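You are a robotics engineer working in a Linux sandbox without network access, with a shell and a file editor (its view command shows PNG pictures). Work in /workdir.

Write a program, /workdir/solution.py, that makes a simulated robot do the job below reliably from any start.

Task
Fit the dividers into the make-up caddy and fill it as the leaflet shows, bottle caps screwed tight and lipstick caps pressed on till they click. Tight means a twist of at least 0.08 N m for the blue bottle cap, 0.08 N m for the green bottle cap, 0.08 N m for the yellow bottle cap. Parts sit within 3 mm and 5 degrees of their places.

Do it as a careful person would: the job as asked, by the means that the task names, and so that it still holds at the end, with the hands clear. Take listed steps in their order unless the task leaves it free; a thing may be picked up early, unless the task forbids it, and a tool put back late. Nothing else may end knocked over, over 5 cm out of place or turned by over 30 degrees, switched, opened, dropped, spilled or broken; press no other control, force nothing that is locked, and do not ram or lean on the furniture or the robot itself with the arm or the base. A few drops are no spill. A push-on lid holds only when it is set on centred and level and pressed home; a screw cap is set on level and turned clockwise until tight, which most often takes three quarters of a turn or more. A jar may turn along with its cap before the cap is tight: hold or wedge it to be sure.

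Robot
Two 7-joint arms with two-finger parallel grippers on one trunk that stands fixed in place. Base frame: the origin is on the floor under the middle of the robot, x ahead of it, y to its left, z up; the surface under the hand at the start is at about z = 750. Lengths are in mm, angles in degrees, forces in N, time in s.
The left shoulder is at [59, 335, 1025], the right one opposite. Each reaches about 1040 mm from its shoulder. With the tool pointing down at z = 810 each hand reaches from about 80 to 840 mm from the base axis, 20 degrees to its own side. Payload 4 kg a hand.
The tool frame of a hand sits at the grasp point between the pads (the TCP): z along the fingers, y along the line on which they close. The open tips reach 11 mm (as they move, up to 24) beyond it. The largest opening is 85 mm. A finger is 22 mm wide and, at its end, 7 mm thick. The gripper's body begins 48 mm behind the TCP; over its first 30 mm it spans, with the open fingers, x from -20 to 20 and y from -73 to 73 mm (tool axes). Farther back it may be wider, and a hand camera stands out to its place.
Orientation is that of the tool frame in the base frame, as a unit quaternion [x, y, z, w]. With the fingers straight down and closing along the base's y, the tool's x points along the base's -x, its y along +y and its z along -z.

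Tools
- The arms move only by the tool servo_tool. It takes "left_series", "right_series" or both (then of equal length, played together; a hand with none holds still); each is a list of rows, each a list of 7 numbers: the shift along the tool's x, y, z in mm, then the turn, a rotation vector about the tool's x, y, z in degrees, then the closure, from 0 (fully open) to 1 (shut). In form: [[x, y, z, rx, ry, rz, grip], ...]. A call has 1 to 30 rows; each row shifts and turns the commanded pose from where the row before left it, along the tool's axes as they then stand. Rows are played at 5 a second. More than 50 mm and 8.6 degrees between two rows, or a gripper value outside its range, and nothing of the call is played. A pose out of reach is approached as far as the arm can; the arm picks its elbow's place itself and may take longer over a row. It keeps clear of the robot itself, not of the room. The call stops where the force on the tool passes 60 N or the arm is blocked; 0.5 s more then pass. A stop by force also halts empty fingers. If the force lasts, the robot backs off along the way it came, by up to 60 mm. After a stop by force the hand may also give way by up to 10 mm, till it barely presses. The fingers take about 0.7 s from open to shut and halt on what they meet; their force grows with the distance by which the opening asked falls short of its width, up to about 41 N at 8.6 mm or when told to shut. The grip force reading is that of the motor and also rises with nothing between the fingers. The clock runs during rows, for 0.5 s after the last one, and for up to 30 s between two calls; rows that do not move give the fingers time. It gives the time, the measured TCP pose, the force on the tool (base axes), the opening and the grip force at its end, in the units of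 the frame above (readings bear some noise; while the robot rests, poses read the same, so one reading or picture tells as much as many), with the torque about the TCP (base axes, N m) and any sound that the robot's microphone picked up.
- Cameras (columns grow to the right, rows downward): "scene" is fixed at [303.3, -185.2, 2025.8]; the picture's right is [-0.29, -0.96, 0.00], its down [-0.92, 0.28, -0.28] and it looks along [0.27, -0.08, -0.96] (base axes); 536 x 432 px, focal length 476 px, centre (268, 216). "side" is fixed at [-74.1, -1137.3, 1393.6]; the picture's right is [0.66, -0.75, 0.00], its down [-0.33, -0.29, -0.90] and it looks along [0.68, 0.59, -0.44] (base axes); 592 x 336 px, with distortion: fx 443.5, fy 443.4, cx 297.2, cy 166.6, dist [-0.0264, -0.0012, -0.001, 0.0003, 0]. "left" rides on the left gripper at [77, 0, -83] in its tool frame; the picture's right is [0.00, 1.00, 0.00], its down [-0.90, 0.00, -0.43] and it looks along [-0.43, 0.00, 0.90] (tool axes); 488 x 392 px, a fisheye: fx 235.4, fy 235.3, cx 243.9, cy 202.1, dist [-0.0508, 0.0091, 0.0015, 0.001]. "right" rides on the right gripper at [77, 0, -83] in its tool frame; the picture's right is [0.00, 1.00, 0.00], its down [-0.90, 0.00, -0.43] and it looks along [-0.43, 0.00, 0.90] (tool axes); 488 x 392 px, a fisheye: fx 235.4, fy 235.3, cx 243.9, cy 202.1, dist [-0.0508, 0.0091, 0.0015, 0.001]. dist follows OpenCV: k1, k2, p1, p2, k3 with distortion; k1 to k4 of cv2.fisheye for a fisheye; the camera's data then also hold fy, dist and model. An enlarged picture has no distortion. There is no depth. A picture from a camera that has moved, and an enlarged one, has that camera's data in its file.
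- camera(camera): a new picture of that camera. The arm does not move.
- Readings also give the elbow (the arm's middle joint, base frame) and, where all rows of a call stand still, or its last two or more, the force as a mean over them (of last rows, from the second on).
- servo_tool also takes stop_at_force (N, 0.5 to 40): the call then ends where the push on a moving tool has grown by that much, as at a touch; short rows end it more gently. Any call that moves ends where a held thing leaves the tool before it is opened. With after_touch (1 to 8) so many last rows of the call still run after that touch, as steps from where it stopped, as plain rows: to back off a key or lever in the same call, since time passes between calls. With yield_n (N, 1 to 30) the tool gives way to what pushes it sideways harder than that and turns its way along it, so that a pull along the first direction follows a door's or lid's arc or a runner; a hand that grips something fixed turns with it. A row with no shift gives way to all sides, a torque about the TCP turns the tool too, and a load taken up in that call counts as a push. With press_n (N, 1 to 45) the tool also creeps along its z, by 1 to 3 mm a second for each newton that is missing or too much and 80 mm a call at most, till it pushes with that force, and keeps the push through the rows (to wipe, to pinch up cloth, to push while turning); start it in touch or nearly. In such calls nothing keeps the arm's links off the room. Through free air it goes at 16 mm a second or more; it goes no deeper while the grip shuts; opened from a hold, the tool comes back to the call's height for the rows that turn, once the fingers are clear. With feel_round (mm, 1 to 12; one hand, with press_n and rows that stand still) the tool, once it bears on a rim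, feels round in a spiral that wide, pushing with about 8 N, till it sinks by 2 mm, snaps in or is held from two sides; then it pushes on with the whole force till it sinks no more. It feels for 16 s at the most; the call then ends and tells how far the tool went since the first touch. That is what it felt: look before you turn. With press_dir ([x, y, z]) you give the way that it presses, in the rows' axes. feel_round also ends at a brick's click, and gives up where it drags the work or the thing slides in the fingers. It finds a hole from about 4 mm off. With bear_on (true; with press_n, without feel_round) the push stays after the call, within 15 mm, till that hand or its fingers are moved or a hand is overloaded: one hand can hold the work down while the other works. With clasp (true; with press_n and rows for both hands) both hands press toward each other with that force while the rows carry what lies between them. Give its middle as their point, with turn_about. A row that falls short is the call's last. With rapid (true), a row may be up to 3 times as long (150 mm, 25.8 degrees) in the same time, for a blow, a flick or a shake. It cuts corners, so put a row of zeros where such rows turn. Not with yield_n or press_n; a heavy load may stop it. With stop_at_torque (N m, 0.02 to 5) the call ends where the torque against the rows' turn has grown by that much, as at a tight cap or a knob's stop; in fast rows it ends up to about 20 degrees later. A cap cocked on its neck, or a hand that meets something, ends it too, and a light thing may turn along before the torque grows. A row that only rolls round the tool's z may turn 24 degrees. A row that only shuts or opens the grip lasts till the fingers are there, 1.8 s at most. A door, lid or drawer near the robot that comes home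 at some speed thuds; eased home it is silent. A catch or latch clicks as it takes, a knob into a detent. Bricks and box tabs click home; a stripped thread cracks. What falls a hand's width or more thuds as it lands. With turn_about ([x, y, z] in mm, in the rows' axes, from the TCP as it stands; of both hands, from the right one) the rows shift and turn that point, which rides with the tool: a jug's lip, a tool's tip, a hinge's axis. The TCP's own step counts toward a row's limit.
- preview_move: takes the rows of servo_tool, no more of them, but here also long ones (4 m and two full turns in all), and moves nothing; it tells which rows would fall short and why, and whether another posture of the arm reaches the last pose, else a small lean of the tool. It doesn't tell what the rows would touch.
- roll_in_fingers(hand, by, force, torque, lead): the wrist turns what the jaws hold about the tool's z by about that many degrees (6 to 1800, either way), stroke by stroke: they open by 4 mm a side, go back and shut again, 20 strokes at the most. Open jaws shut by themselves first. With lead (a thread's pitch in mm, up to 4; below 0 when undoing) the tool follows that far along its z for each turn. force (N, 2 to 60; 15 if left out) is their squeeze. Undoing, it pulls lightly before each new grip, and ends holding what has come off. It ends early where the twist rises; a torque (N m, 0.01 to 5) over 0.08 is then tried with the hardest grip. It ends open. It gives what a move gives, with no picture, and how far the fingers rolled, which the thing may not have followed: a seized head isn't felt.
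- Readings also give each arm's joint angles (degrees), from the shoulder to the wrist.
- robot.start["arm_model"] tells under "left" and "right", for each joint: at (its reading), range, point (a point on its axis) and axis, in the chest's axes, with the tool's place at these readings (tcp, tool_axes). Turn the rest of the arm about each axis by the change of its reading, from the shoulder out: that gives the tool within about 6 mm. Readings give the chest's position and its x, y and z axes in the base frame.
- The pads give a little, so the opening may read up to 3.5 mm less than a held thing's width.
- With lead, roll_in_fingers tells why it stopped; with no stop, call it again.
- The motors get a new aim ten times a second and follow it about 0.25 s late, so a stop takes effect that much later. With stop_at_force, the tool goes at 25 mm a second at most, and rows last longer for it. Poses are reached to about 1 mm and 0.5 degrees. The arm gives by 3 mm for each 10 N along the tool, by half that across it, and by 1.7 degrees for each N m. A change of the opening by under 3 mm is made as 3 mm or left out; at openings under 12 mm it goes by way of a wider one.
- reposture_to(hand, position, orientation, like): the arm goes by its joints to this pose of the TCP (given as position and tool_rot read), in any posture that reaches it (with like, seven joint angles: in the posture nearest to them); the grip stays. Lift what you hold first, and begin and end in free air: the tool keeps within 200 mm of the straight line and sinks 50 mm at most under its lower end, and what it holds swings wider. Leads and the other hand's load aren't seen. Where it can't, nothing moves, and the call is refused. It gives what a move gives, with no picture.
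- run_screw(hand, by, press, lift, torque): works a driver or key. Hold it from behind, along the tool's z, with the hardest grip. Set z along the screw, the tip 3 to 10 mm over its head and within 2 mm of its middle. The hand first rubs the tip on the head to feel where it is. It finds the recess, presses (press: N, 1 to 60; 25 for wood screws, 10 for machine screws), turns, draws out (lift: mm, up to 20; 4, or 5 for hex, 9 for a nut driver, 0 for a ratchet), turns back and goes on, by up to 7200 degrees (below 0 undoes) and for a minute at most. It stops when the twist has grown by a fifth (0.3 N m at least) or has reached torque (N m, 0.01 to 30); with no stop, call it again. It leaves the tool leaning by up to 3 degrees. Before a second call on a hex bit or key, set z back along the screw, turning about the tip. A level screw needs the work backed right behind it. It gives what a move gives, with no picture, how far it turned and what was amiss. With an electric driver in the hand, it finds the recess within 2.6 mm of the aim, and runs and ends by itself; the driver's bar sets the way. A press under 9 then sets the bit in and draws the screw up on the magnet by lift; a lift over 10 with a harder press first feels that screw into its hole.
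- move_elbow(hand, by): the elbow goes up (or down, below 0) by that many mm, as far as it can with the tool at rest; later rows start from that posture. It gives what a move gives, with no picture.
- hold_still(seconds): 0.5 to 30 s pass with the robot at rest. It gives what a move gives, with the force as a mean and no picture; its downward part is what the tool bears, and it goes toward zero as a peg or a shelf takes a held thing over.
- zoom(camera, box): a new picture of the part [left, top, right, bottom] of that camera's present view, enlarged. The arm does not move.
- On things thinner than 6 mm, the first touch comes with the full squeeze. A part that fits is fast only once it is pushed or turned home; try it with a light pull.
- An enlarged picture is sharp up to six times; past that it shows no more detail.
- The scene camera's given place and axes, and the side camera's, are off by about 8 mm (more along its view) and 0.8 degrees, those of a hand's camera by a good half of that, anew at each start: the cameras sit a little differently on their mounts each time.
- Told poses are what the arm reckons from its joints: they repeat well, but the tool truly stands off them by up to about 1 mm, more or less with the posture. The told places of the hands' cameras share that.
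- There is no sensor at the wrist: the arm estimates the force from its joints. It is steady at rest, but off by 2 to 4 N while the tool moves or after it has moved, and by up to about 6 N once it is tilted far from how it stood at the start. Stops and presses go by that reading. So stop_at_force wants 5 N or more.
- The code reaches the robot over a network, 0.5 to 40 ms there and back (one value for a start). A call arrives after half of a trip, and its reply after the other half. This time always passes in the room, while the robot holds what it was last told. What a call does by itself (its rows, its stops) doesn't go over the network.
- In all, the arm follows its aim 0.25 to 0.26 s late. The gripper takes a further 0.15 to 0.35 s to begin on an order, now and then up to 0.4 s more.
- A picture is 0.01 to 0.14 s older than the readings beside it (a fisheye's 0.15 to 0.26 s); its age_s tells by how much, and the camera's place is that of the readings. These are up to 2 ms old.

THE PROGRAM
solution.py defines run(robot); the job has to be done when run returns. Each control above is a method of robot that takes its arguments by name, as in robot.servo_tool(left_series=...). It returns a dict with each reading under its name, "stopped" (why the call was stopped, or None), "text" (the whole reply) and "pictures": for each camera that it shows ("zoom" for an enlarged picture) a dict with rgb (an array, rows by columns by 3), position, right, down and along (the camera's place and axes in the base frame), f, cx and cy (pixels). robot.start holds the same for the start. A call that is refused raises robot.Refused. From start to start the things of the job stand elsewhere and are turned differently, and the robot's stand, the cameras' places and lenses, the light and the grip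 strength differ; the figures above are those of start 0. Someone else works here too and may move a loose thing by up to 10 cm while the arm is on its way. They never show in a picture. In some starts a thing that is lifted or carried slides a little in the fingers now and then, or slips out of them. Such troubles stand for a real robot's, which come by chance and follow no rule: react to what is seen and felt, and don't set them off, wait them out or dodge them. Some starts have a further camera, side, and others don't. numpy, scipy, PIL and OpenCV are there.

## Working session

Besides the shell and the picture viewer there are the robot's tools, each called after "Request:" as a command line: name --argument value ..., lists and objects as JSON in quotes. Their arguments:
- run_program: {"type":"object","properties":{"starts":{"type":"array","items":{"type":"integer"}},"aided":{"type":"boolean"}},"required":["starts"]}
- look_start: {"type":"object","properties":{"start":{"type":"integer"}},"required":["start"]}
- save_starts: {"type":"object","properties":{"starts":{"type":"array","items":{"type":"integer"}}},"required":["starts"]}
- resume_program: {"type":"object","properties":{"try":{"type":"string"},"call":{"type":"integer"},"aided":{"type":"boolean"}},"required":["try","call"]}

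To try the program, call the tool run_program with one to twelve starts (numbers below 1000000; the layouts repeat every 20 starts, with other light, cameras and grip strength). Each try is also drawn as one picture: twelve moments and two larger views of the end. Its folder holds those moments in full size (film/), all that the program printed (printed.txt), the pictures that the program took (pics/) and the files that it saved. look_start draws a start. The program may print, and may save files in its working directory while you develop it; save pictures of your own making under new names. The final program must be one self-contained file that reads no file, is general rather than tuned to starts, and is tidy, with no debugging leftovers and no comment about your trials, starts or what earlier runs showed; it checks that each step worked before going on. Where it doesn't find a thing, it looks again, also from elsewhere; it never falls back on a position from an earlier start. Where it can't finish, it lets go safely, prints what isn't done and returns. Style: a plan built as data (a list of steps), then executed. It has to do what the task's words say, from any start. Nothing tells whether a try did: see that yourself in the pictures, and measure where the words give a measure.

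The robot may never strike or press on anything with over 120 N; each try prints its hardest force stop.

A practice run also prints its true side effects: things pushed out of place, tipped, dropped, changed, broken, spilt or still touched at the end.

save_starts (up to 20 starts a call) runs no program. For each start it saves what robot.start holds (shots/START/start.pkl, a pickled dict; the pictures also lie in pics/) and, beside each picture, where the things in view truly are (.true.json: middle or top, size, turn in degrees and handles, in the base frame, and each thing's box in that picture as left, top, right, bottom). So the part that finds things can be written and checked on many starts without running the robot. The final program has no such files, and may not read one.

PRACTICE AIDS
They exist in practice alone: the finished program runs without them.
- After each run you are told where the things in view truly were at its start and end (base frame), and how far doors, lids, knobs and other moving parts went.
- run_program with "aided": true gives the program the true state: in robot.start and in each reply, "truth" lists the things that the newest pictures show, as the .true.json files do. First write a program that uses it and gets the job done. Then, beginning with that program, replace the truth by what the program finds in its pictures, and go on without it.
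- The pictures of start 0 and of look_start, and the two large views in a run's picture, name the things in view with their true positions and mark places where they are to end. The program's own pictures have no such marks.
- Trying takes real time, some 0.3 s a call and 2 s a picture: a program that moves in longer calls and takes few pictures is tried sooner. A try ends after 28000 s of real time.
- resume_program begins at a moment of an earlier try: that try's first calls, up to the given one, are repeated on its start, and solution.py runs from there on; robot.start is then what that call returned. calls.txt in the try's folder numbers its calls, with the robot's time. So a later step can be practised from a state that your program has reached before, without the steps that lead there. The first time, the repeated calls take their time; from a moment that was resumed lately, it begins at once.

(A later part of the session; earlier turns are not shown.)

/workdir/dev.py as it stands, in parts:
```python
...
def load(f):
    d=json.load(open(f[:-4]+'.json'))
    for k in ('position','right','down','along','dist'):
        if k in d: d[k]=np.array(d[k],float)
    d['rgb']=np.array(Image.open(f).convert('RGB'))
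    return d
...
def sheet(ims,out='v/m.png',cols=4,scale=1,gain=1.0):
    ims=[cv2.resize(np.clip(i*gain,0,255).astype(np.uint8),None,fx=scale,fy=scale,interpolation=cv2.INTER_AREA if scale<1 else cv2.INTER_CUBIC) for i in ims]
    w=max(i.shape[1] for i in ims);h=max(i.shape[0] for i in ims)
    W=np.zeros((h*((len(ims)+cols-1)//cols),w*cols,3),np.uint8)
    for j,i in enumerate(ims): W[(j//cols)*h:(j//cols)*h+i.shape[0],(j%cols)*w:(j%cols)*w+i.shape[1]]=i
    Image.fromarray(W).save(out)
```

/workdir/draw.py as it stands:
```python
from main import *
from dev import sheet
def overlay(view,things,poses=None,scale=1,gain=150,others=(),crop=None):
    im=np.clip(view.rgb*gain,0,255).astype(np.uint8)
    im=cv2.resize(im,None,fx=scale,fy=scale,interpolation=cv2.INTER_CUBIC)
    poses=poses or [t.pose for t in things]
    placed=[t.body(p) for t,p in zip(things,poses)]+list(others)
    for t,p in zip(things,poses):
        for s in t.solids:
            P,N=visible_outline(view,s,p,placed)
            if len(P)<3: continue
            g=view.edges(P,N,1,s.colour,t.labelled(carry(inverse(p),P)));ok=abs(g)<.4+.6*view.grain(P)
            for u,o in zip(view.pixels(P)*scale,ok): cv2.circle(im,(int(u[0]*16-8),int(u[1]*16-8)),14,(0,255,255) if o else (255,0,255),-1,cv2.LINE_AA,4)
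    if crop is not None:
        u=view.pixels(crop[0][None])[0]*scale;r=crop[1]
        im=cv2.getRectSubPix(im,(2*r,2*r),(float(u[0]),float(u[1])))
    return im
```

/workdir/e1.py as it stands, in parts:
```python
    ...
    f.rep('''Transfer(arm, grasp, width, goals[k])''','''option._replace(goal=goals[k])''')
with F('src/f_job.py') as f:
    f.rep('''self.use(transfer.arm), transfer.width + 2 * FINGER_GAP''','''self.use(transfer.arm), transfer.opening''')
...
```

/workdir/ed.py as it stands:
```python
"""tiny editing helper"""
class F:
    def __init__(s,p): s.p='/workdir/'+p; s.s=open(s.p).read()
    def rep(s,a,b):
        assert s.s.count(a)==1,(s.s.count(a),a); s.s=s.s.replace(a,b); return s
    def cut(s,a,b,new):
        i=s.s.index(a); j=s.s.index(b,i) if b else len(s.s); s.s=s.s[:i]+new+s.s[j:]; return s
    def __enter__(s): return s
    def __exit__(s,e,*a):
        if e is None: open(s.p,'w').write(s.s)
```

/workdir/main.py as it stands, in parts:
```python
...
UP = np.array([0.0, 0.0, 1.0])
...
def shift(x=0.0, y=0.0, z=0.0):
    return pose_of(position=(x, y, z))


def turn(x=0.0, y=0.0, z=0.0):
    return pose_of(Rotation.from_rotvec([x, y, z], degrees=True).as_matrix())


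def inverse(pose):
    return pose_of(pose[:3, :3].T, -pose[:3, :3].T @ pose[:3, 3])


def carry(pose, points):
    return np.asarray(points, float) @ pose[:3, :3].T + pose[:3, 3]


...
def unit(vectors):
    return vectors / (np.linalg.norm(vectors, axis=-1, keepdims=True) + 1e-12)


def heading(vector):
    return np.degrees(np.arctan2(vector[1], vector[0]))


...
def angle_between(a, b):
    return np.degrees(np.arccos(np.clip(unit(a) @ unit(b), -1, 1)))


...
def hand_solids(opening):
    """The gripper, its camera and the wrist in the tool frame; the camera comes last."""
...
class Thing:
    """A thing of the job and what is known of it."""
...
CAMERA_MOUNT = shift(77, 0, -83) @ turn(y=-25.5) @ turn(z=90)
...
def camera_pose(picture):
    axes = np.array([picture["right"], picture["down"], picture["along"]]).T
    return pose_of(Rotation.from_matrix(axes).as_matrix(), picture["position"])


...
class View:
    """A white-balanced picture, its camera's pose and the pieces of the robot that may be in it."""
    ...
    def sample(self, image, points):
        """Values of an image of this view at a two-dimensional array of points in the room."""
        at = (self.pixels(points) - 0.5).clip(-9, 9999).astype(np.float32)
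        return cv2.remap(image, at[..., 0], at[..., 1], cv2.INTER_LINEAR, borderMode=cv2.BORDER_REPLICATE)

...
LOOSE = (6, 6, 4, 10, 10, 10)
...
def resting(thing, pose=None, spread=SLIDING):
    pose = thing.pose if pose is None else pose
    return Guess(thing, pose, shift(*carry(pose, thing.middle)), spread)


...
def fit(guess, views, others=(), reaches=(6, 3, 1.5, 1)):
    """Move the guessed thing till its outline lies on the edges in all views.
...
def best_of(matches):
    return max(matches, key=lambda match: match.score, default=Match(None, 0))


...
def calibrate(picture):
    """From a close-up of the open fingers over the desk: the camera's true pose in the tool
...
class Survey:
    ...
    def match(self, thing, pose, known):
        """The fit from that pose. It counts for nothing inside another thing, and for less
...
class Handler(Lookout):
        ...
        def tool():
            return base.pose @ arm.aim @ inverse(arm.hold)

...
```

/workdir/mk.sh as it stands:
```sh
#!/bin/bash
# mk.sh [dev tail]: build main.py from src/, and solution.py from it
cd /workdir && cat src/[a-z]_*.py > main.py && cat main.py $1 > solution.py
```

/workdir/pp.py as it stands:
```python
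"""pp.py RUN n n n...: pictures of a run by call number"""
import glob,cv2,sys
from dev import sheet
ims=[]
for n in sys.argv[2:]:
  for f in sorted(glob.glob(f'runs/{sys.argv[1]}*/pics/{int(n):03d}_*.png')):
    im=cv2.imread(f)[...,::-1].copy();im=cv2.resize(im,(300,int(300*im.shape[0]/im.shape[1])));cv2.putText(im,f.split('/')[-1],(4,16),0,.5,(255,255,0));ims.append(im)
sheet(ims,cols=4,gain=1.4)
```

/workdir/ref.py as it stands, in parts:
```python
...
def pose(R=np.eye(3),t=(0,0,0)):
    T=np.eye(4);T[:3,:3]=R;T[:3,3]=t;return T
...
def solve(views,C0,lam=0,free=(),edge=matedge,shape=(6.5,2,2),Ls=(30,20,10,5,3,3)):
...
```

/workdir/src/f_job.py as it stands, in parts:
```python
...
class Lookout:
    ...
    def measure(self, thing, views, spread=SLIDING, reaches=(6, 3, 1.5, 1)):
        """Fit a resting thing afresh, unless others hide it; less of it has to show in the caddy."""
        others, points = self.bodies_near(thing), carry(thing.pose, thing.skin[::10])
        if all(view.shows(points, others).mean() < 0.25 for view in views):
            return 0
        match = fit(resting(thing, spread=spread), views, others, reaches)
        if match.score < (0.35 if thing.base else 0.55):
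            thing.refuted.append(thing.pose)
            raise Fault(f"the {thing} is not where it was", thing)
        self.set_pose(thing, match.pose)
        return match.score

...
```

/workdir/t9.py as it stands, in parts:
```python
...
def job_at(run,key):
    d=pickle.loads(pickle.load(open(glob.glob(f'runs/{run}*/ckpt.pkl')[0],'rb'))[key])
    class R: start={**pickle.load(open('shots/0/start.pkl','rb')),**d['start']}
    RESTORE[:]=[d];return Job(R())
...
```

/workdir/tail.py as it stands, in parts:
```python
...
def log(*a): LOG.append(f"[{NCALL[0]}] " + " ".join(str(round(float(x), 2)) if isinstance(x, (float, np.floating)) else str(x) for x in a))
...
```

View /workdir/v/m.png

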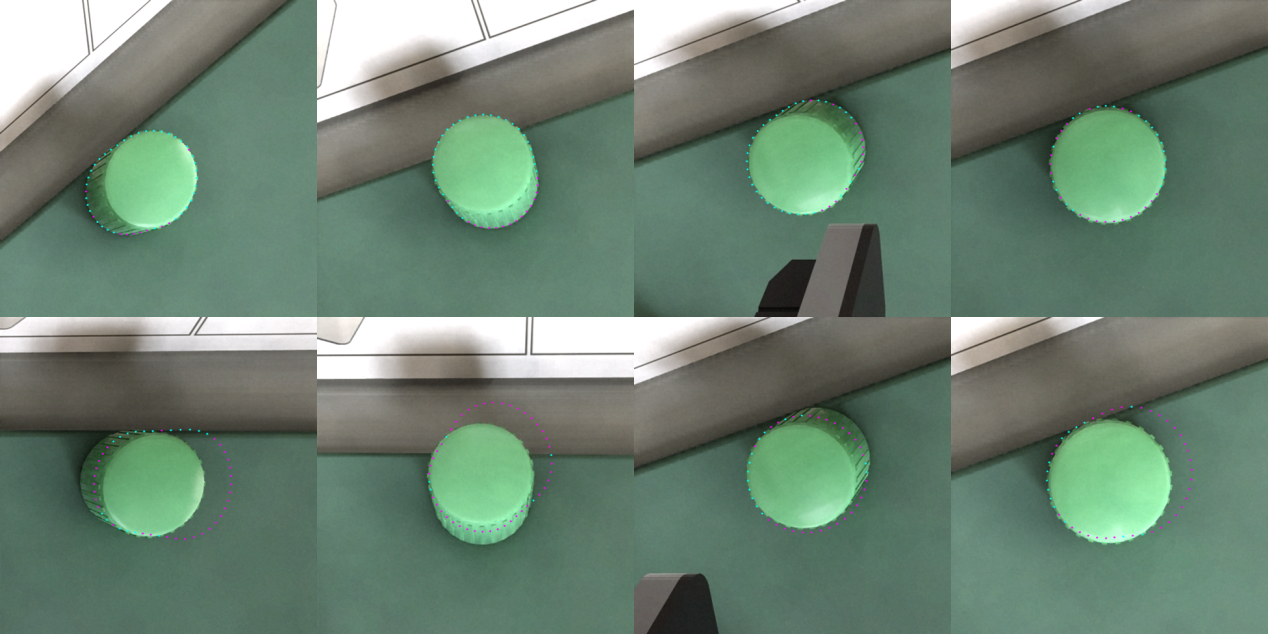

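```bash
cd /workdir; cat > t15.py <<'EOF'
import glob,re,numpy as np,collections
S=collections.defaultdict(list);W=collections.defaultdict(list)
for f in sorted(glob.glob('runs/03[0-5]*/log.txt')):
    L=open(f).read().split('\n')
    for i,l in enumerate(L):
        m=re.match(r'\[(\d+)\] fit (\d+) (\w+) (.*) views (\d) score ([\d.]+) .* err \[(.*?)\]',l)
        if not m: continue
        prev=L[i-1];nxt=L[i+1] if i+1<len(L) else ''
        if ' fit ' in prev or ' fit ' in nxt or m[5]!='1': continue
        e=np.linalg.norm(np.array(m[7].split(),float))
        (S if e<3 else W)[m[4]].append((float(m[6]),m[3],f[5:16],m[2],round(e,1)))
for k in S:
    v=sorted(S[k]);print(k,len(v),'median',v[len(v)//2][0],[x[:4] for x in v[:4]]);print('     wrong',sorted(W[k])[::-1][:4])
EOF
python3 t15.py | cut -c1-260
```

```text
caddy 42 median 0.95 [(0.85, 'cream', '030_start12', '4'), (0.85, 'cream', '030_start35', '4'), (0.86, 'cream', '030_start19', '0'), (0.87, 'cream', '030_start31', '17')]
     wrong [(0.67, 'cream', '030_start31', '8', np.float64(12.8)), (0.67, 'cream', '030_start31', '4', np.float64(16.4)), (0.5, 'cream', '030_start31', '12', np.float64(13.0)), (0.0, 'cream', '031_start31', '0', np.float64(96.3))]
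long divider 39 median 0.95 [(0.92, 'pink', '030_start12', '6'), (0.92, 'pink', '035_start40', '6'), (0.92, 'pink', '035_start46', '12'), (0.93, 'pink', '032_start26', '10')]
     wrong [(0.84, 'pink', '032_start20', '6', np.float64(3.3))]
short divider 75 median 1.0 [(0.86, 'pink', '032_start20', '30'), (0.91, 'pink', '030_start12', '18'), (0.91, 'pink', '035_start40', '34'), (0.93, 'pink', '030_start12', '30')]
     wrong [(0.81, 'pink', '032_start20', '18', np.float64(3.1)), (0.81, 'pink', '031_start18', '29', np.float64(4.2)), (0.8, 'pink', '031_start18', '17', np.float64(4.0))]
bottle 97 median 0.99 [(0.8, 'green', '035_start46', '104'), (0.84, 'green', '032_start23', '75'), (0.85, 'green', '030_start35', '68'), (0.86, 'green', '035_start46', '98')]
     wrong [(1.0, 'blue', '032_start20', '52', np.float64(11.5)), (0.96, 'blue', '032_start20', '96', np.float64(10.7)), (0.96, 'blue', '032_start20', '72', np.float64(10.2)), (0.95, 'blue', '032_start20', '84', np.float64(11.5))]
bottle cap 159 median 0.98 [(0.62, 'green', '033_start20', '110'), (0.66, 'green', '031_start16', '101'), (0.69, 'green', '035_start43', '117'), (0.7, 'green', '030_start35', '108')]
     wrong [(0.0, 'blue', '035_start43', '89', np.float64(66.2))]
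closed bottle 83 median 0.83 [(0.53, 'green', '031_start18', '167'), (0.56, 'green', '031_start18', '125'), (0.58, 'green', '031_start18', '170'), (0.6, 'green', '031_start18', '161')]
     wrong []
lipstick 95 median 0.92 [(0.58, 'orange', '031_start31', '203'), (0.59, 'orange', '032_start23', '241'), (0.71, 'purple', '031_start18', '257'), (0.75, 'orange', '030_start12', '176')]
     wrong []
lipstick cap 165 median 1.0 [(0.0, 'red', '032_start23', '287'), (0.0, 'red', '032_start23', '290'), (0.0, 'red', '032_start23', '293'), (0.0, 'red', '032_start23', '296')]
     wrong [(0.0, 'red', '031_start9/', '187', np.float64(72.7)), (0.0, 'purple', '035_start46', '295', np.float64(86.8)), (0.0, 'purple', '034_start23', '51', np.float64(91.3)), (0.0, 'orange', '035_start45', '213', np.float64(97.1))]
closed lipstick 7 median 0.75 [(0.66, 'orange', '031_start16', '234'), (0.7, 'red', '030_start13', '186'), (0.74, 'purple', '035_start40', '262'), (0.75, 'purple', '030_start12', '236')]
     wrong [(0.39, 'purple', '033_start20', '423', np.float64(7.9))]
```

```bash
cd /workdir; python3 - <<'EOF'
from ed import F
with F('src/f_job.py') as f:
    f.rep("(0.35 if thing.base else 0.55)","(0.35 if thing.base else 0.5)")
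EOF
./mk.sh; cat > t16.py <<'EOF'
from draw import *
import dev,glob,pickle
ims=[];seen={}
for d in sorted(glob.glob('runs/0[1-3]*'))[::-1]:
    n=int(d.split('start')[1])%20
    if n in seen: continue
    try: m=pickle.loads(pickle.load(open(d+'/ckpt.pkl','rb'))['caddy'])['mat']
    except Exception: continue
    fs=sorted(glob.glob(d+'/pics/01[1-9]_right.png'))
    if len(fs)<2: continue
    p=dev.load(fs[1]);v=View(p,camera_pose(p),np.percentile(p['rgb'],99.5))
    U,W=np.mgrid[330:-10:-2.,240:-240:-2.]
    P=carry(m['pose'],np.dstack([m['half'][0]+45+U*.5,W,U*.86]))
    im=(v.sample(v.rgb,P)*260).clip(0,255).astype(np.uint8);cv2.putText(im,str(n),(4,16),0,.5,(255,255,0));seen[n]=im
print(sorted(seen));sheet([seen[k] for k in sorted(seen)],cols=5,scale=1.15)
EOF
python3 t16.py
```

```text
[0, 1, 2, 3, 4, 5, 6, 7, 8, 9, 10, 11, 12, 13, 14, 15, 16, 18, 19]
```

View /workdir/v/m.png

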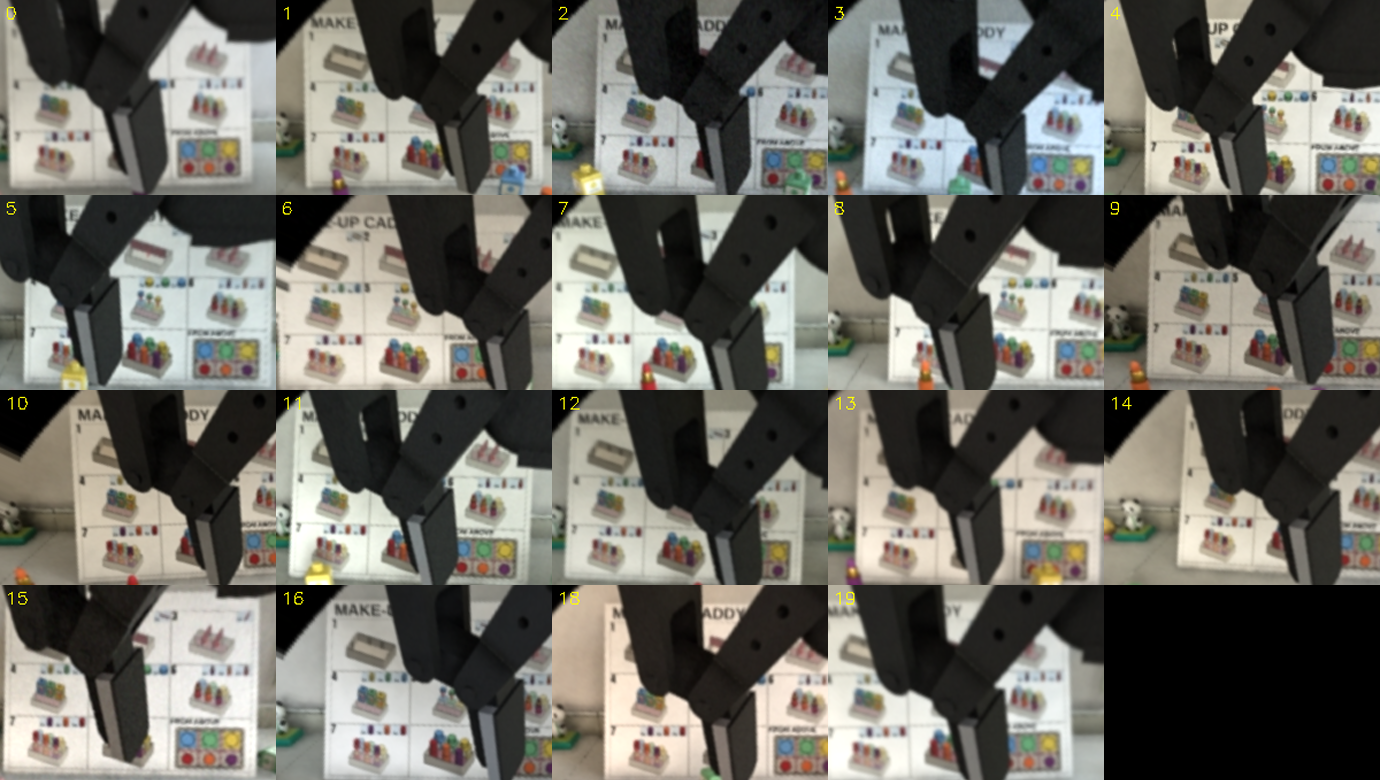

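```bash
cd /workdir; ./mk.sh; cmp solution.py main.py && python3 -m py_compile solution.py; cat > mon.sh <<'EOF'
#!/bin/bash
while true; do echo "$(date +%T) $(free -m | awk '/Mem/{print $3}') | $(ps -eo rss,pcpu,args --sort=-rss | awk 'NR>1&&$1>30000{printf "%d ", $1/1024}')"; sleep 20; done > /workdir/mon.txt
EOF
chmod +x mon.sh; (setsid nohup ./mon.sh >/dev/null 2>&1 &); sleep 1; cat mon.txt
```

```text
cat: mon.txt: No such file or directory
```

Request:
run_program --starts '[117,102,104,107,109,110,111,112]'

```text
start 117: the program ran to its end; ended at 1318 s after 900 calls; force stops 0; side effects: none; picture: runs/036_start117/film.png
truly, at the start (base frame, mm): cream make-up caddy middle [508.0, -91.0, 775.0], turned 43.0 degrees; long pink divider middle [722.0, 241.0, 780.0], turned -91.0 degrees; short pink divider middle [722.0, 193.0, 780.0], turned -91.0 degrees; short pink divider middle [721.0, 145.0, 780.0], turned -91.0 degrees; red lipstick middle [806.0, 283.0, 791.0], turned 112.0 degrees; orange lipstick middle [518.0, 170.0, 791.0], turned -170.0 degrees; purple lipstick middle [580.0, 73.0, 791.0], turned 69.0 degrees; blue lotion bottle middle [699.0, -287.0, 792.0], turned -64.0 degrees; green lotion bottle middle [630.0, -367.0, 792.0], turned 152.0 degrees; yellow lotion bottle middle [636.0, -127.0, 792.0], turned 172.0 degrees; red lipstick cap middle [707.0, -49.0, 773.0], turned 74.0 degrees; orange lipstick cap middle [728.0, -392.0, 773.0], turned 68.0 degrees; purple lipstick cap middle [544.0, -336.0, 773.0], turned 171.0 degrees; blue bottle cap middle [655.0, 185.0, 766.0], turned -21.0 degrees; green bottle cap middle [792.0, 65.0, 766.0], turned -63.0 degrees; yellow bottle cap middle [641.0, -213.0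, 766.0], turned -121.0 degrees
truly, at the end (base frame, mm): cream make-up caddy middle [367.0, 0.0, 769.0], turned 89.0 degrees; long pink divider middle [372.0, -1.0, 776.0], turned 179.0 degrees; short pink divider middle [367.0, 21.0, 776.0], turned 89.0 degrees; short pink divider middle [366.0, -23.0, 776.0], turned 89.0 degrees; red lipstick middle [388.0, -45.0, 793.0], turned 73.0 degrees; orange lipstick middle [390.0, 0.0, 793.0], turned -155.0 degrees; purple lipstick middle [390.0, 44.0, 793.0], turned 95.0 degrees; blue lotion bottle middle [348.0, -44.0, 794.0], turned 90.0 degrees; green lotion bottle middle [349.0, 0.0, 794.0], turned -91.0 degrees; yellow lotion bottle middle [349.0, 44.0, 794.0], turned -91.0 degrees; red lipstick cap middle [388.0, -45.0, 818.0], turned 81.0 degrees; orange lipstick cap middle [390.0, 0.0, 818.0], turned -149.0 degrees; purple lipstick cap middle [390.0, 44.0, 818.0], turned -47.0 degrees; blue bottle cap middle [348.0, -44.0, 830.0], turned 4.0 degrees; green bottle cap middle [349.0, 0.0, 830.0], turned 157.0 degrees; yellow bottle cap middle [349.0, 44.0, 830.0], turned 10.0 degrees
all parts: out of place: green bottle
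The caddy is filled.

start 102: the program ran to its end; ended at 1245 s after 852 calls; force stops 0; side effects: none; picture: runs/036_start102/film.png
truly, at the start (base frame, mm): cream make-up caddy middle [551.0, 0.0, 775.0], turned 133.0 degrees; long pink divider middle [693.0, 282.0, 780.0], turned -87.0 degrees; short pink divider middle [695.0, 234.0, 780.0], turned -87.0 degrees; short pink divider middle [698.0, 186.0, 780.0], turned -87.0 degrees; red lipstick middle [577.0, 156.0, 791.0], turned 76.0 degrees; orange lipstick middle [626.0, 207.0, 791.0], turned -155.0 degrees; purple lipstick middle [524.0, 303.0, 791.0], turned -10.0 degrees; blue lotion bottle middle [666.0, -139.0, 792.0], turned 37.0 degrees; green lotion bottle middle [771.0, -167.0, 792.0], turned 152.0 degrees; yellow lotion bottle middle [772.0, 143.0, 792.0], turned -134.0 degrees; red lipstick cap middle [798.0, -338.0, 773.0], turned -176.0 degrees; orange lipstick cap middle [700.0, -197.0, 773.0], turned 36.0 degrees; purple lipstick cap middle [727.0, -271.0, 773.0], turned 9.0 degrees; blue bottle cap middle [514.0, -281.0, 766.0], turned 130.0 degrees; green bottle cap middle [523.0, -163.0, 766.0], turned -106.0 degrees; yellow bottle cap middle [510.0, -213.0, 766.0], turned 163.0 degrees
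truly, at the end (base frame, mm): cream make-up caddy middle [367.0, 2.0, 769.0], turned -91.0 degrees; long pink divider middle [362.0, 2.0, 776.0], turned 179.0 degrees; short pink divider middle [367.0, -20.0, 776.0], turned -91.0 degrees; short pink divider middle [368.0, 24.0, 776.0], turned -91.0 degrees; red lipstick middle [345.0, 45.0, 793.0], turned 27.0 degrees; orange lipstick middle [346.0, 1.0, 793.0], turned -39.0 degrees; purple lipstick middle [346.0, -41.0, 793.0], turned -47.0 degrees; blue lotion bottle middle [385.0, 45.0, 794.0], turned 178.0 degrees; green lotion bottle middle [385.0, 1.0, 794.0], turned -1.0 degrees; yellow lotion bottle middle [383.0, -43.0, 794.0], turned -92.0 degrees; red lipstick cap middle [345.0, 45.0, 818.0], turned 138.0 degrees; orange lipstick cap middle [346.0, 1.0, 818.0], turned 109.0 degrees; purple lipstick cap middle [346.0, -41.0, 818.0], turned -9.0 degrees; blue bottle cap middle [385.0, 45.0, 830.0], turned -74.0 degrees; green bottle cap middle [385.0, 1.0, 830.0], turned 37.0 degrees; yellow bottle cap middle [383.0, -43.0, 830.0], turned -62.0 degrees
The caddy is filled.

start 104: the program ran to its end; ended at 1559 s after 1070 calls; force stops 0; side effects: none; picture: runs/036_start104/film.png
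truly, at the start (base frame, mm): cream make-up caddy middle [644.0, -97.0, 775.0], turned 12.0 degrees; long pink divider middle [714.0, 240.0, 780.0], turned -90.0 degrees; short pink divider middle [714.0, 192.0, 780.0], turned -90.0 degrees; short pink divider middle [714.0, 144.0, 780.0], turned -90.0 degrees; red lipstick middle [504.0, 45.0, 791.0], turned 77.0 degrees; orange lipstick middle [508.0, 170.0, 791.0], turned 18.0 degrees; purple lipstick middle [525.0, -43.0, 791.0], turned 24.0 degrees; blue lotion bottle middle [620.0, -220.0, 792.0], turned 73.0 degrees; green lotion bottle middle [780.0, -273.0, 792.0], turned -5.0 degrees; yellow lotion bottle middle [680.0, 66.0, 792.0], turned -109.0 degrees; red lipstick cap middle [732.0, -311.0, 773.0], turned -84.0 degrees; orange lipstick cap middle [826.0, -344.0, 767.0], turned -86.0 degrees; purple lipstick cap middle [645.0, -340.0, 773.0], turned 147.0 degrees; blue bottle cap middle [737.0, 31.0, 766.0], turned -169.0 degrees; green bottle cap middle [787.0, 158.0, 766.0], turned 11.0 degrees; yellow bottle cap middle [531.0, -283.0, 766.0], turned -31.0 degrees
truly, at the end (base frame, mm): cream make-up caddy middle [367.0, -1.0, 769.0], turned 89.0 degrees; long pink divider middle [372.0, -1.0, 776.0], turned 179.0 degrees; short pink divider middle [367.0, -23.0, 776.0], turned 89.0 degrees; short pink divider middle [367.0, 21.0, 776.0], turned 89.0 degrees; red lipstick middle [390.0, -46.0, 793.0], turned 80.0 degrees; orange lipstick middle [390.0, -2.0, 793.0], turned 36.0 degrees; purple lipstick middle [390.0, 43.0, 793.0], turned 48.0 degrees; blue lotion bottle middle [350.0, -46.0, 794.0], turned 89.0 degrees; green lotion bottle middle [351.0, -1.0, 794.0], turned 180.0 degrees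; yellow lotion bottle middle [350.0, 43.0, 794.0], turned 89.0 degrees; red lipstick cap middle [390.0, -46.0, 818.0], turned -70.0 degrees; orange lipstick cap middle [390.0, -2.0, 818.0], turned 11.0 degrees; purple lipstick cap middle [390.0, 43.0, 818.0], turned 175.0 degrees; blue bottle cap middle [350.0, -46.0, 830.0], turned 77.0 degrees; green bottle cap middle [351.0, -1.0, 830.0], turned 82.0 degrees; yellow bottle cap middle [350.0, 43.0, 830.0], turned 104.0 degrees
second short divider: the pink short divider has slipped from the fingers
blue bottle: the blue bottle has slipped from the fingers
blue bottle: the blue bottle is not where it was
blue bottle: the blue bottle is not where it was
The caddy is filled.

start 107: the program ran to its end; ended at 2093 s after 1439 calls; force stops 0; side effects: none; picture: runs/036_start107/film.png
truly, at the start (base frame, mm): cream make-up caddy middle [613.0, 119.0, 775.0], turned -80.0 degrees; long pink divider middle [758.0, 319.0, 780.0], turned -90.0 degrees; short pink divider middle [758.0, 271.0, 780.0], turned -90.0 degrees; short pink divider middle [758.0, 223.0, 780.0], turned -90.0 degrees; red lipstick middle [833.0, 84.0, 791.0], turned -136.0 degrees; orange lipstick middle [590.0, -41.0, 791.0], turned 157.0 degrees; purple lipstick middle [651.0, 246.0, 791.0], turned -100.0 degrees; blue lotion bottle middle [870.0, -310.0, 789.0], turned 53.0 degrees; green lotion bottle middle [557.0, -164.0, 792.0], turned -73.0 degrees; yellow lotion bottle middle [723.0, -240.0, 792.0], turned 49.0 degrees; red lipstick cap middle [635.0, -209.0, 773.0], turned 104.0 degrees; orange lipstick cap middle [700.0, -100.0, 773.0], turned -134.0 degrees; purple lipstick cap middle [567.0,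 -228.0, 773.0], turned -133.0 degrees; blue bottle cap middle [751.0, 100.0, 766.0], turned -57.0 degrees; green bottle cap middle [646.0, -103.0, 766.0], turned 99.0 degrees; yellow bottle cap middle [835.0, -201.0, 766.0], turned -63.0 degrees
truly, at the end (base frame, mm): cream make-up caddy middle [367.0, 1.0, 769.0], turned -91.0 degrees; long pink divider middle [361.0, 2.0, 776.0], turned 179.0 degrees; short pink divider middle [367.0, -20.0, 776.0], turned -91.0 degrees; short pink divider middle [367.0, 24.0, 776.0], turned -91.0 degrees; red lipstick middle [347.0, 46.0, 793.0], turned -5.0 degrees; orange lipstick middle [344.0, 1.0, 793.0], turned -97.0 degrees; purple lipstick middle [345.0, -43.0, 793.0], turned -128.0 degrees; blue lotion bottle middle [384.0, 45.0, 794.0], turned 179.0 degrees; green lotion bottle middle [384.0, 1.0, 794.0], turned 89.0 degrees; yellow lotion bottle middle [384.0, -43.0, 794.0], turned 179.0 degrees; red lipstick cap middle [347.0, 46.0, 818.0], turned 23.0 degrees; orange lipstick cap middle [344.0, 1.0, 818.0], turned -175.0 degrees; purple lipstick cap middle [345.0, -43.0, 818.0], turned -179.0 degrees; blue bottle cap middle [384.0, 45.0, 830.0], turned -32.0 degrees; green bottle cap middle [384.0, 1.0, 830.0], turned -135.0 degrees; yellow bottle cap middle [384.0, -43.0, 830.0], turned -168.0 degrees
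blue bottle: the blue bottle is not where it was
blue bottle: the blue bottle is not where it was
blue bottle: the blue bottle is not where it was
blue bottle: the blue bottle is not where it was
blue bottle: the blue bottle is not where it was
blue bottle: the blue bottle is not where it was
blue bottle: the blue bottle is not where it was
blue bottle: the blue bottle is not where it was
blue bottle cap: the blue bottle cap has slipped from the fingers
yellow bottle cap: the yellow bottle cap is not where it was
The caddy is filled.

start 109: the program ran to its end; ended at 1457 s after 970 calls; force stops 0; side effects: none; picture: runs/036_start109/film.png
truly, at the start (base frame, mm): cream make-up caddy middle [646.0, 1.0, 775.0], turned 71.0 degrees; long pink divider middle [695.0, 350.0, 780.0], turned -87.0 degrees; short pink divider middle [697.0, 302.0, 780.0], turned -87.0 degrees; short pink divider middle [699.0, 254.0, 780.0], turned -87.0 degrees; red lipstick middle [505.0, 153.0, 791.0], turned 156.0 degrees; orange lipstick middle [756.0, 185.0, 791.0], turned -73.0 degrees; purple lipstick middle [524.0, 98.0, 791.0], turned 103.0 degrees; blue lotion bottle middle [523.0, -217.0, 792.0], turned 117.0 degrees; green lotion bottle middle [622.0, -273.0, 792.0], turned 117.0 degrees; yellow lotion bottle middle [682.0, -172.0, 792.0], turned 38.0 degrees; red lipstick cap middle [680.0, -265.0, 773.0], turned -175.0 degrees; orange lipstick cap middle [749.0, -4.0, 773.0], turned 152.0 degrees; purple lipstick cap middle [752.0, -67.0, 773.0], turned -132.0 degrees; blue bottle cap middle [587.0, 211.0, 766.0], turned -40.0 degrees; green bottle cap middle [688.0, -110.0, 766.0], turned -138.0 degrees; yellow bottle cap middle [529.0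, 247.0, 766.0], turned -131.0 degrees
truly, at the end (base frame, mm): cream make-up caddy middle [368.0, -2.0, 769.0], turned 88.0 degrees; long pink divider middle [373.0, -3.0, 776.0], turned 178.0 degrees; short pink divider middle [368.0, 19.0, 776.0], turned 88.0 degrees; short pink divider middle [367.0, -25.0, 776.0], turned 88.0 degrees; red lipstick middle [389.0, -47.0, 793.0], turned 131.0 degrees; orange lipstick middle [390.0, -2.0, 793.0], turned 121.0 degrees; purple lipstick middle [392.0, 41.0, 793.0], turned 135.0 degrees; blue lotion bottle middle [350.0, -47.0, 794.0], turned 178.0 degrees; green lotion bottle middle [352.0, -1.0, 794.0], turned -93.0 degrees; yellow lotion bottle middle [353.0, 42.0, 794.0], turned 178.0 degrees; red lipstick cap middle [389.0, -47.0, 818.0], turned -148.0 degrees; orange lipstick cap middle [390.0, -2.0, 818.0], turned 135.0 degrees; purple lipstick cap middle [392.0, 41.0, 818.0], turned 159.0 degrees; blue bottle cap middle [350.0, -47.0, 830.0], turned -8.0 degrees; green bottle cap middle [352.0, -1.0, 830.0], turned -28.0 degrees; yellow bottle cap middle [353.0, 42.0, 830.0], turned -90.0 degrees
blue bottle: the blue bottle has slipped from the fingers
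purple lipstick: the purple lipstick has slipped from the fingers
purple lipstick: the purple lipstick is not where it was
The caddy is filled.

start 110: the program ran to its end; ended at 1459 s after 973 calls; force stops 0; side effects: none; picture: runs/036_start110/film.png
truly, at the start (base frame, mm): cream make-up caddy middle [509.0, 46.0, 775.0], turned 176.0 degrees; long pink divider middle [669.0, 363.0, 780.0], turned -90.0 degrees; short pink divider middle [669.0, 315.0, 780.0], turned -90.0 degrees; short pink divider middle [669.0, 267.0, 780.0], turned -90.0 degrees; red lipstick middle [704.0, 54.0, 791.0], turned -20.0 degrees; orange lipstick middle [722.0, 209.0, 791.0], turned -50.0 degrees; purple lipstick middle [513.0, 139.0, 791.0], turned -176.0 degrees; blue lotion bottle middle [654.0, -90.0, 792.0], turned 107.0 degrees; green lotion bottle middle [561.0, -254.0, 792.0], turned 32.0 degrees; yellow lotion bottle middle [540.0, -101.0, 792.0], turned 126.0 degrees; red lipstick cap middle [548.0, -294.0, 767.0], turned 10.0 degrees; orange lipstick cap middle [635.0, -1.0, 773.0], turned 51.0 degrees; purple lipstick cap middle [694.0, -276.0, 773.0], turned 90.0 degrees; blue bottle cap middle [744.0, -108.0, 766.0], turned 167.0 degrees; green bottle cap middle [669.0, 124.0, 766.0], turned -113.0 degrees; yellow bottle cap middle [759.0, -220.0, 764.0], turned -79.0 degrees
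truly, at the end (base frame, mm): cream make-up caddy middle [364.0, 4.0, 769.0], turned -94.0 degrees; long pink divider middle [358.0, 5.0, 776.0], turned 176.0 degrees; short pink divider middle [362.0, -17.0, 776.0], turned -94.0 degrees; short pink divider middle [365.0, 26.0, 776.0], turned -94.0 degrees; red lipstick middle [346.0, 50.0, 793.0], turned 6.0 degrees; orange lipstick middle [343.0, 6.0, 793.0], turned -78.0 degrees; purple lipstick middle [340.0, -38.0, 793.0], turned -37.0 degrees; blue lotion bottle middle [385.0, 47.0, 794.0], turned 176.0 degrees; green lotion bottle middle [380.0, 3.0, 794.0], turned 174.0 degrees; yellow lotion bottle middle [378.0, -41.0, 794.0], turned -94.0 degrees; red lipstick cap middle [346.0, 50.0, 818.0], turned -157.0 degrees; orange lipstick cap middle [343.0, 6.0, 818.0], turned 59.0 degrees; purple lipstick cap middle [340.0, -38.0, 818.0], turned -148.0 degrees; blue bottle cap middle [385.0, 47.0, 830.0], turned -2.0 degrees; green bottle cap middle [380.0, 3.0, 830.0], turned -45.0 degrees; yellow bottle cap middle [378.0, -41.0, 830.0], turned 100.0 degrees
blue bottle cap: the blue bottle cap has slipped from the fingers
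purple lipstick: the purple lipstick has slipped from the fingers
purple lipstick cap: the purple lipstick cap has slipped from the fingers
The caddy is filled.

start 111: the program ran to its end; ended at 1339 s after 921 calls; force stops 0; side effects: none; picture: runs/036_start111/film.png
truly, at the start (base frame, mm): cream make-up caddy middle [528.0, -87.0, 775.0], turned 178.0 degrees; long pink divider middle [670.0, 271.0, 780.0], turned -88.0 degrees; short pink divider middle [672.0, 223.0, 780.0], turned -88.0 degrees; short pink divider middle [674.0, 175.0, 780.0], turned -88.0 degrees; red lipstick middle [495.0, 49.0, 791.0], turned 93.0 degrees; orange lipstick middle [674.0, 364.0, 761.0], turned -178.0 degrees; purple lipstick middle [518.0, 225.0, 791.0], turned -16.0 degrees; blue lotion bottle middle [529.0, -329.0, 792.0], turned -47.0 degrees; green lotion bottle middle [751.0, -236.0, 792.0], turned -28.0 degrees; yellow lotion bottle middle [739.0, 115.0, 792.0], turned -167.0 degrees; red lipstick cap middle [665.0, -118.0, 773.0], turned 133.0 degrees; orange lipstick cap middle [617.0, -225.0, 773.0], turned -5.0 degrees; purple lipstick cap middle [816.0, -337.0, 767.0], turned 141.0 degrees; blue bottle cap middle [751.0, -149.0, 766.0], turned 170.0 degrees; green bottle cap middle [487.0, 281.0, 766.0], turned -6.0 degrees; yellow bottle cap middle [552.0, 123.0, 766.0], turned 168.0 degrees
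truly, at the end (base frame, mm): cream make-up caddy middle [373.0, 2.0, 769.0], turned -95.0 degrees; long pink divider middle [368.0, 3.0, 776.0], turned 175.0 degrees; short pink divider middle [371.0, -19.0, 776.0], turned -95.0 degrees; short pink divider middle [375.0, 24.0, 776.0], turned -95.0 degrees; red lipstick middle [356.0, 49.0, 793.0], turned 51.0 degrees; orange lipstick middle [351.0, 3.0, 793.0], turned 53.0 degrees; purple lipstick middle [346.0, -39.0, 793.0], turned -51.0 degrees; blue lotion bottle middle [394.0, 44.0, 794.0], turned 84.0 degrees; green lotion bottle middle [390.0, 0.0, 794.0], turned 84.0 degrees; yellow lotion bottle middle [387.0, -43.0, 794.0], turned 84.0 degrees; red lipstick cap middle [356.0, 49.0, 818.0], turned 29.0 degrees; orange lipstick cap middle [351.0, 3.0, 818.0], turned 2.0 degrees; purple lipstick cap middle [346.0, -39.0, 818.0], turned -174.0 degrees; blue bottle cap middle [394.0, 44.0, 830.0], turned -2.0 degrees; green bottle cap middle [390.0, 0.0, 830.0], turned 61.0 degrees; yellow bottle cap middle [387.0, -43.0, 830.0], turned -122.0 degrees
The caddy is filled.

start 112: the program ran to its end; ended at 1242 s after 840 calls; force stops 0; side effects: none; picture: runs/036_start112/film.png
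truly, at the start (base frame, mm): cream make-up caddy middle [546.0, 18.0, 775.0], turned -165.0 degrees; long pink divider middle [719.0, 309.0, 780.0], turned -88.0 degrees; short pink divider middle [721.0, 262.0, 780.0], turned -88.0 degrees; short pink divider middle [722.0, 214.0, 780.0], turned -88.0 degrees; red lipstick middle [730.0, -3.0, 791.0], turned 167.0 degrees; orange lipstick middle [549.0, 334.0, 791.0], turned 117.0 degrees; purple lipstick middle [546.0, 216.0, 791.0], turned -91.0 degrees; blue lotion bottle middle [698.0, -250.0, 792.0], turned -171.0 degrees; green lotion bottle middle [870.0, -257.0, 786.0], turned 32.0 degrees; yellow lotion bottle middle [606.0, -212.0, 792.0], turned -93.0 degrees; red lipstick cap middle [627.0, -83.0, 773.0], turned 143.0 degrees; orange lipstick cap middle [704.0, 89.0, 773.0], turned -169.0 degrees; purple lipstick cap middle [614.0, -306.0, 773.0], turned -94.0 degrees; blue bottle cap middle [566.0, 122.0, 766.0], turned 45.0 degrees; green bottle cap middle [681.0, -156.0, 766.0], turned 40.0 degrees; yellow bottle cap middle [549.0, 265.0, 766.0], turned 10.0 degrees
truly, at the end (base frame, mm): cream make-up caddy middle [368.0, 0.0, 769.0], turned -91.0 degrees; long pink divider middle [362.0, 0.0, 776.0], turned 179.0 degrees; short pink divider middle [367.0, -22.0, 776.0], turned -91.0 degrees; short pink divider middle [368.0, 22.0, 776.0], turned -91.0 degrees; red lipstick middle [347.0, 44.0, 793.0], turned -85.0 degrees; orange lipstick middle [347.0, 0.0, 793.0], turned 82.0 degrees; purple lipstick middle [347.0, -44.0, 793.0], turned -122.0 degrees; blue lotion bottle middle [385.0, 44.0, 794.0], turned -2.0 degrees; green lotion bottle middle [385.0, 0.0, 794.0], turned 178.0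 degrees; yellow lotion bottle middle [383.0, -45.0, 794.0], turned 89.0 degrees; red lipstick cap middle [347.0, 44.0, 818.0], turned 61.0 degrees; orange lipstick cap middle [347.0, 0.0, 818.0], turned -136.0 degrees; purple lipstick cap middle [347.0, -44.0, 818.0], turned -59.0 degrees; blue bottle cap middle [385.0, 44.0, 830.0], turned 103.0 degrees; green bottle cap middle [385.0, 0.0, 830.0], turned 59.0 degrees; yellow bottle cap middle [383.0, -45.0, 830.0], turned 24.0 degrees
green bottle cap: the green bottle cap is not where it was
The caddy is filled.
```

```bash
cd /workdir; ls runs/036_start107 runs/036_start107/film; awk '{print $2}' mon.txt | sort -n | tail -1; sed -n '30p;60p;90p' mon.txt; tail -3 runs/036_start107/calls.txt;  ls runs/036_start107/pics/*.png | xargs -n1 basename | sed 's/.png//; s/_zoom/z/; s/_left/L/; s/_right/R/' | awk '{n=$0+0} n>140&&n<760' | tr '\n' ' '
```

```text
runs/036_start107:
calls.txt
film
film.png
pics
printed.txt
solution.py

runs/036_start107/film:
00_0s.png
01_53s.png
02_126s.png
03_208s.png
04_317s.png
05_486s.png
06_751s.png
07_956s.png
08_1185s.png
09_1457s.png
10_1792s.png
11_2093s.png
1437 2089.9 s hold_still
1438 2089.9 s zoom
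1439 2093.0 s servo_tool
141z 144z 149z 152z 160z 161z 164z 165z 177z 180z 184z 188z 191z 195z 202R 205R 208R 212z 215z 218z 222z 229R 232R 235R 238z 242z 245z 249z 256R 259R 262R 265R 268R 274L 277L 280L 283L 288R 291R 294R 297R 302L 305L 310R 313R 316R 319z 322z 325z 330z 336R 339R 342R 345R 349R 353L 356L 359L 362L 367R 370R 373R 376R 380L 383L 388R 391R 394R 397z 400z 403z 407z 414R 417R 420R 424R 427R 432L 435L 438L 441L 445R 448R 451R 454R 459L 462L 466R 469R 472R 476z 479z 482z 486z 492R 495R 498R 502R 505R 509L 512L 515L 518L 522R 525R 529R 532R 536L 539L 543R 546R 549R 553z 556z 559z 563z 569R 572R 575R 578R 581R 586L 589L 592L 595L 599R 602R 605R 608R 612L 615L 621R 624R 627R 630z 633z 636z 640z 646R 649R 652R 656R 659R 663L 666L 669L 672L 676R 679R 682R 685R 689L 693L 697R 700R 703R 706z 709z 712z 716z 725z 734z 741z 742z 745z 746z 755z 758z awk: fatal: cannot open file `mon.txt' for reading: No such file or directory
sed: can't read mon.txt: No such file or directory
```

```bash
cd /workdir; python3 pp.py 036_start107 184 188 191 195 202 205 208 212 215 218 222 238 249 319 330 716
```

```text
(no output)
```

View /workdir/v/m.png

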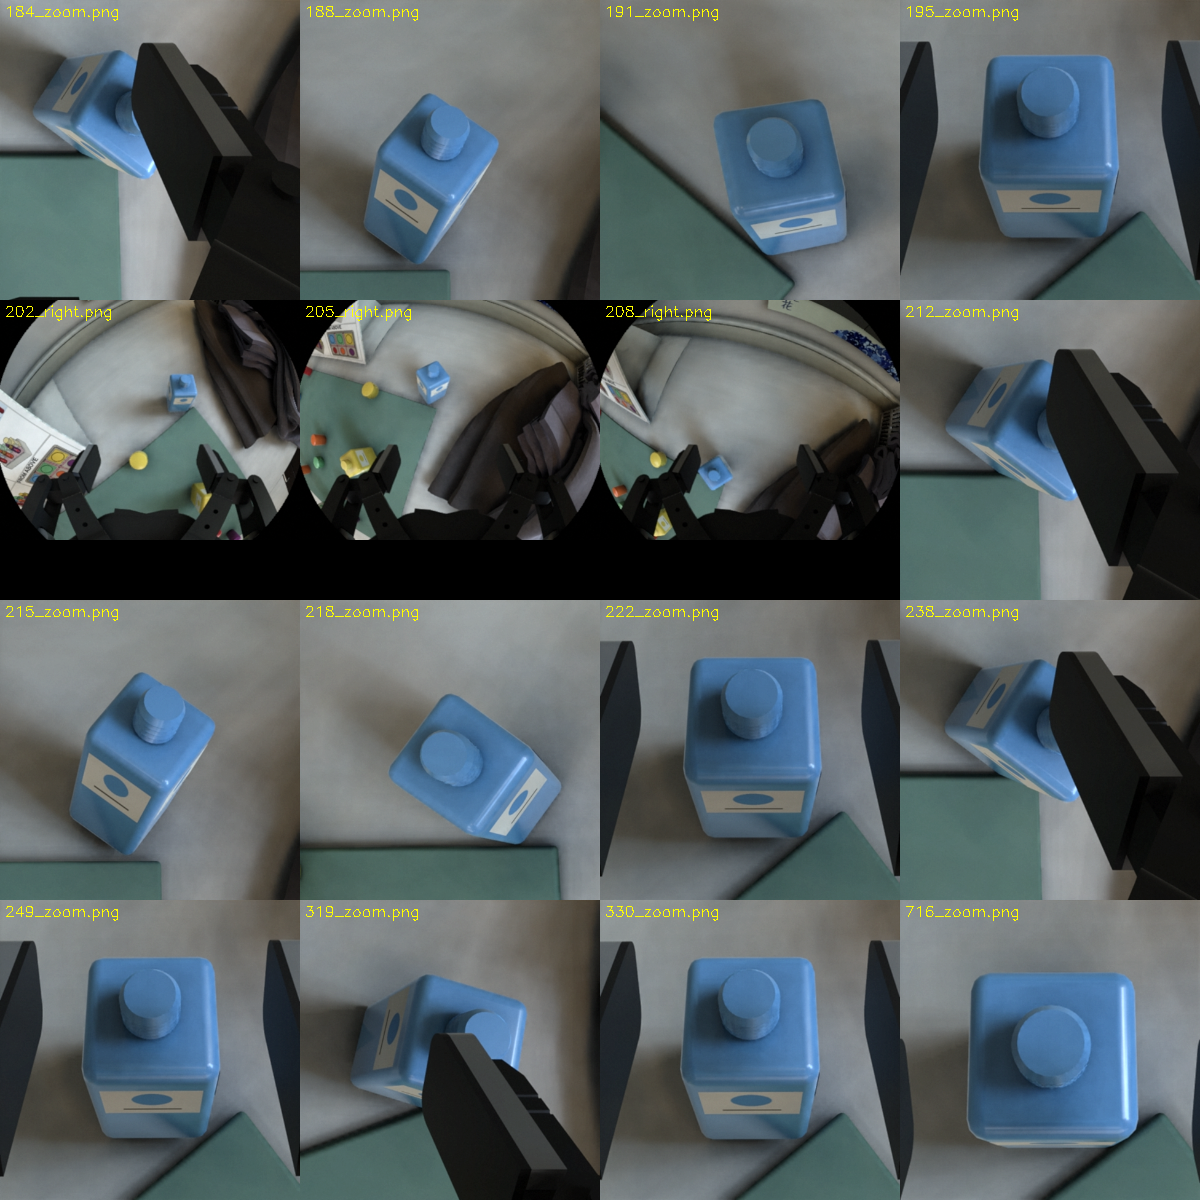

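```bash
cd /workdir; cat > rp.py <<'EOF'
"""views from the pictures of a clean run"""
from draw import *
import dev,glob
np.set_printoptions(precision=1,suppress=True)
class Rec:
    def __init__(s,run):
        s.D=glob.glob(f'runs/{run}*')[0]+'/pics/';fs=sorted(glob.glob(s.D+'0[01]?_zoom.png'))
        s.cal={h:calibrate(dev.load(f)) for h,f in zip('LR',fs)};print([(c[0].score) for c in s.cal.values()])
    def view(s,n,h,opening=None):
        p=dev.load(glob.glob(s.D+f'{n:03d}_*.png')[0]);tool=camera_pose(p)@inverse(CAMERA_MOUNT);m,white=s.cal[h]
        return View(p,tool@m.pose,white,[(hand_solids(opening)[:-1],tool)] if opening else [])
def aim(vs):
    A=np.zeros((3,3));b=np.zeros(3)
    for v in vs:
        d=v.pose[:3,:3]@unit(np.array([(v.rgb.shape[1]/2-v.lens['cx'])/v.lens['f'],(v.rgb.shape[0]/2-v.lens['cy'])/v.lens['f'],1]));P=np.eye(3)-np.outer(d,d);A+=P;b+=P@v.eye
    return np.linalg.solve(A,b)
def say(t,m,*a): print(*a,round(m.score,2),carry(m.pose,t.middle),'tilt',round(angle_between(m.pose[:3,2],UP),1),'yaw',round(heading(m.pose[:,0])))
EOF
cat > t17.py <<'EOF'
from rp import *
R=Rec('036_start107');t=Thing('bottle','blue');ims=[]
for ns,op in (((184,188,191,195),16),((212,215,218,222),85),((706,709,712,716),85)):
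    vs=[R.view(n,'R',op) for n in ns[:3]];last=R.view(ns[3],'R',45);print(aim(vs))
    m=best_of(fit(resting(t,shift(*aim(vs)-t.middle)@turn(z=a),LOOSE),vs) for a in range(0,90,15));say(t,m,'loose')
    m=fit(resting(t,m.pose,LOOSE),vs);say(t,m,'loose')
    g=fit(resting(t,m.pose),[last]);say(t,g,'  take')
    g=fit(resting(t,m.pose,LOOSE),vs+[last]);say(t,g,'  all')
    for z in (750,756):
        f=fit(resting(t,shift(*carry(m.pose,t.middle)[:2],z)@turn(z=heading(m.pose[:,0]))),vs);say(t,f,z);say(t,fit(resting(t,f.pose),[last]),'  take')
    ims+=[overlay(v,[t],[m.pose],gain=170) for v in vs+[last]]
sheet(ims,cols=4,scale=.65)
EOF
python3 t17.py
```

```text
[np.float64(0.984375), np.float64(0.9921875)]
[ 866.  -312.8  827.1]
loose 0.29 [ 871.8 -311.8  831.5] tilt 3.2 yaw 56
loose 0.32 [ 873.5 -309.6  834.8] tilt 6.8 yaw 55
  take 0.6 [ 875.  -309.8  834.8] tilt 6.8 yaw 53
  all 0.45 [ 874.8 -308.5  838.6] tilt 9.5 yaw 53
750 0.51 [ 871.8 -312.   786.5] tilt 0.0 yaw 53
  take 0.71 [ 872.7 -312.1  786.5] tilt 0.0 yaw 53
756 0.39 [ 870.1 -311.5  792.5] tilt 0.0 yaw 53
  take 0.6 [ 871.4 -311.   792.5] tilt 0.0 yaw 53
[ 869.6 -310.8  813.2]
loose 0.32 [ 872.2 -314.   823.3] tilt 8.0 yaw 56
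loose 0.34 [ 872.5 -314.6  827. ] tilt 7.5 yaw 55
  take 0.33 [ 874.  -317.4  827. ] tilt 7.5 yaw 54
  all 0.32 [ 872.2 -315.4  826. ] tilt 8.2 yaw 52
750 0.56 [ 871.4 -312.3  786.5] tilt 0.0 yaw 53
  take 0.69 [ 872.6 -312.1  786.5] tilt 0.0 yaw 53
756 0.48 [ 871.8 -311.5  792.5] tilt 0.0 yaw 53
  take 0.53 [ 871.3 -310.9  792.5] tilt 0.0 yaw 54
[ 869.3 -311.7  812.3]
loose 0.33 [ 872.7 -313.4  820.1] tilt 7.4 yaw 57
loose 0.34 [ 873.1 -313.9  827.3] tilt 6.8 yaw 56
  take 0.34 [ 871.6 -317.3  827.3] tilt 6.8 yaw 52
  all 0.35 [ 872.7 -315.7  826.3] tilt 8.2 yaw 53
750 0.55 [ 871.4 -312.6  786.5] tilt 0.0 yaw 53
  take 0.94 [ 872.  -312.3  786.5] tilt 0.0 yaw 53
756 0.47 [ 871.8 -311.9  792.5] tilt 0.0 yaw 53
  take 0.71 [ 871.9 -312.1  792.5] tilt 0.0 yaw 53
```

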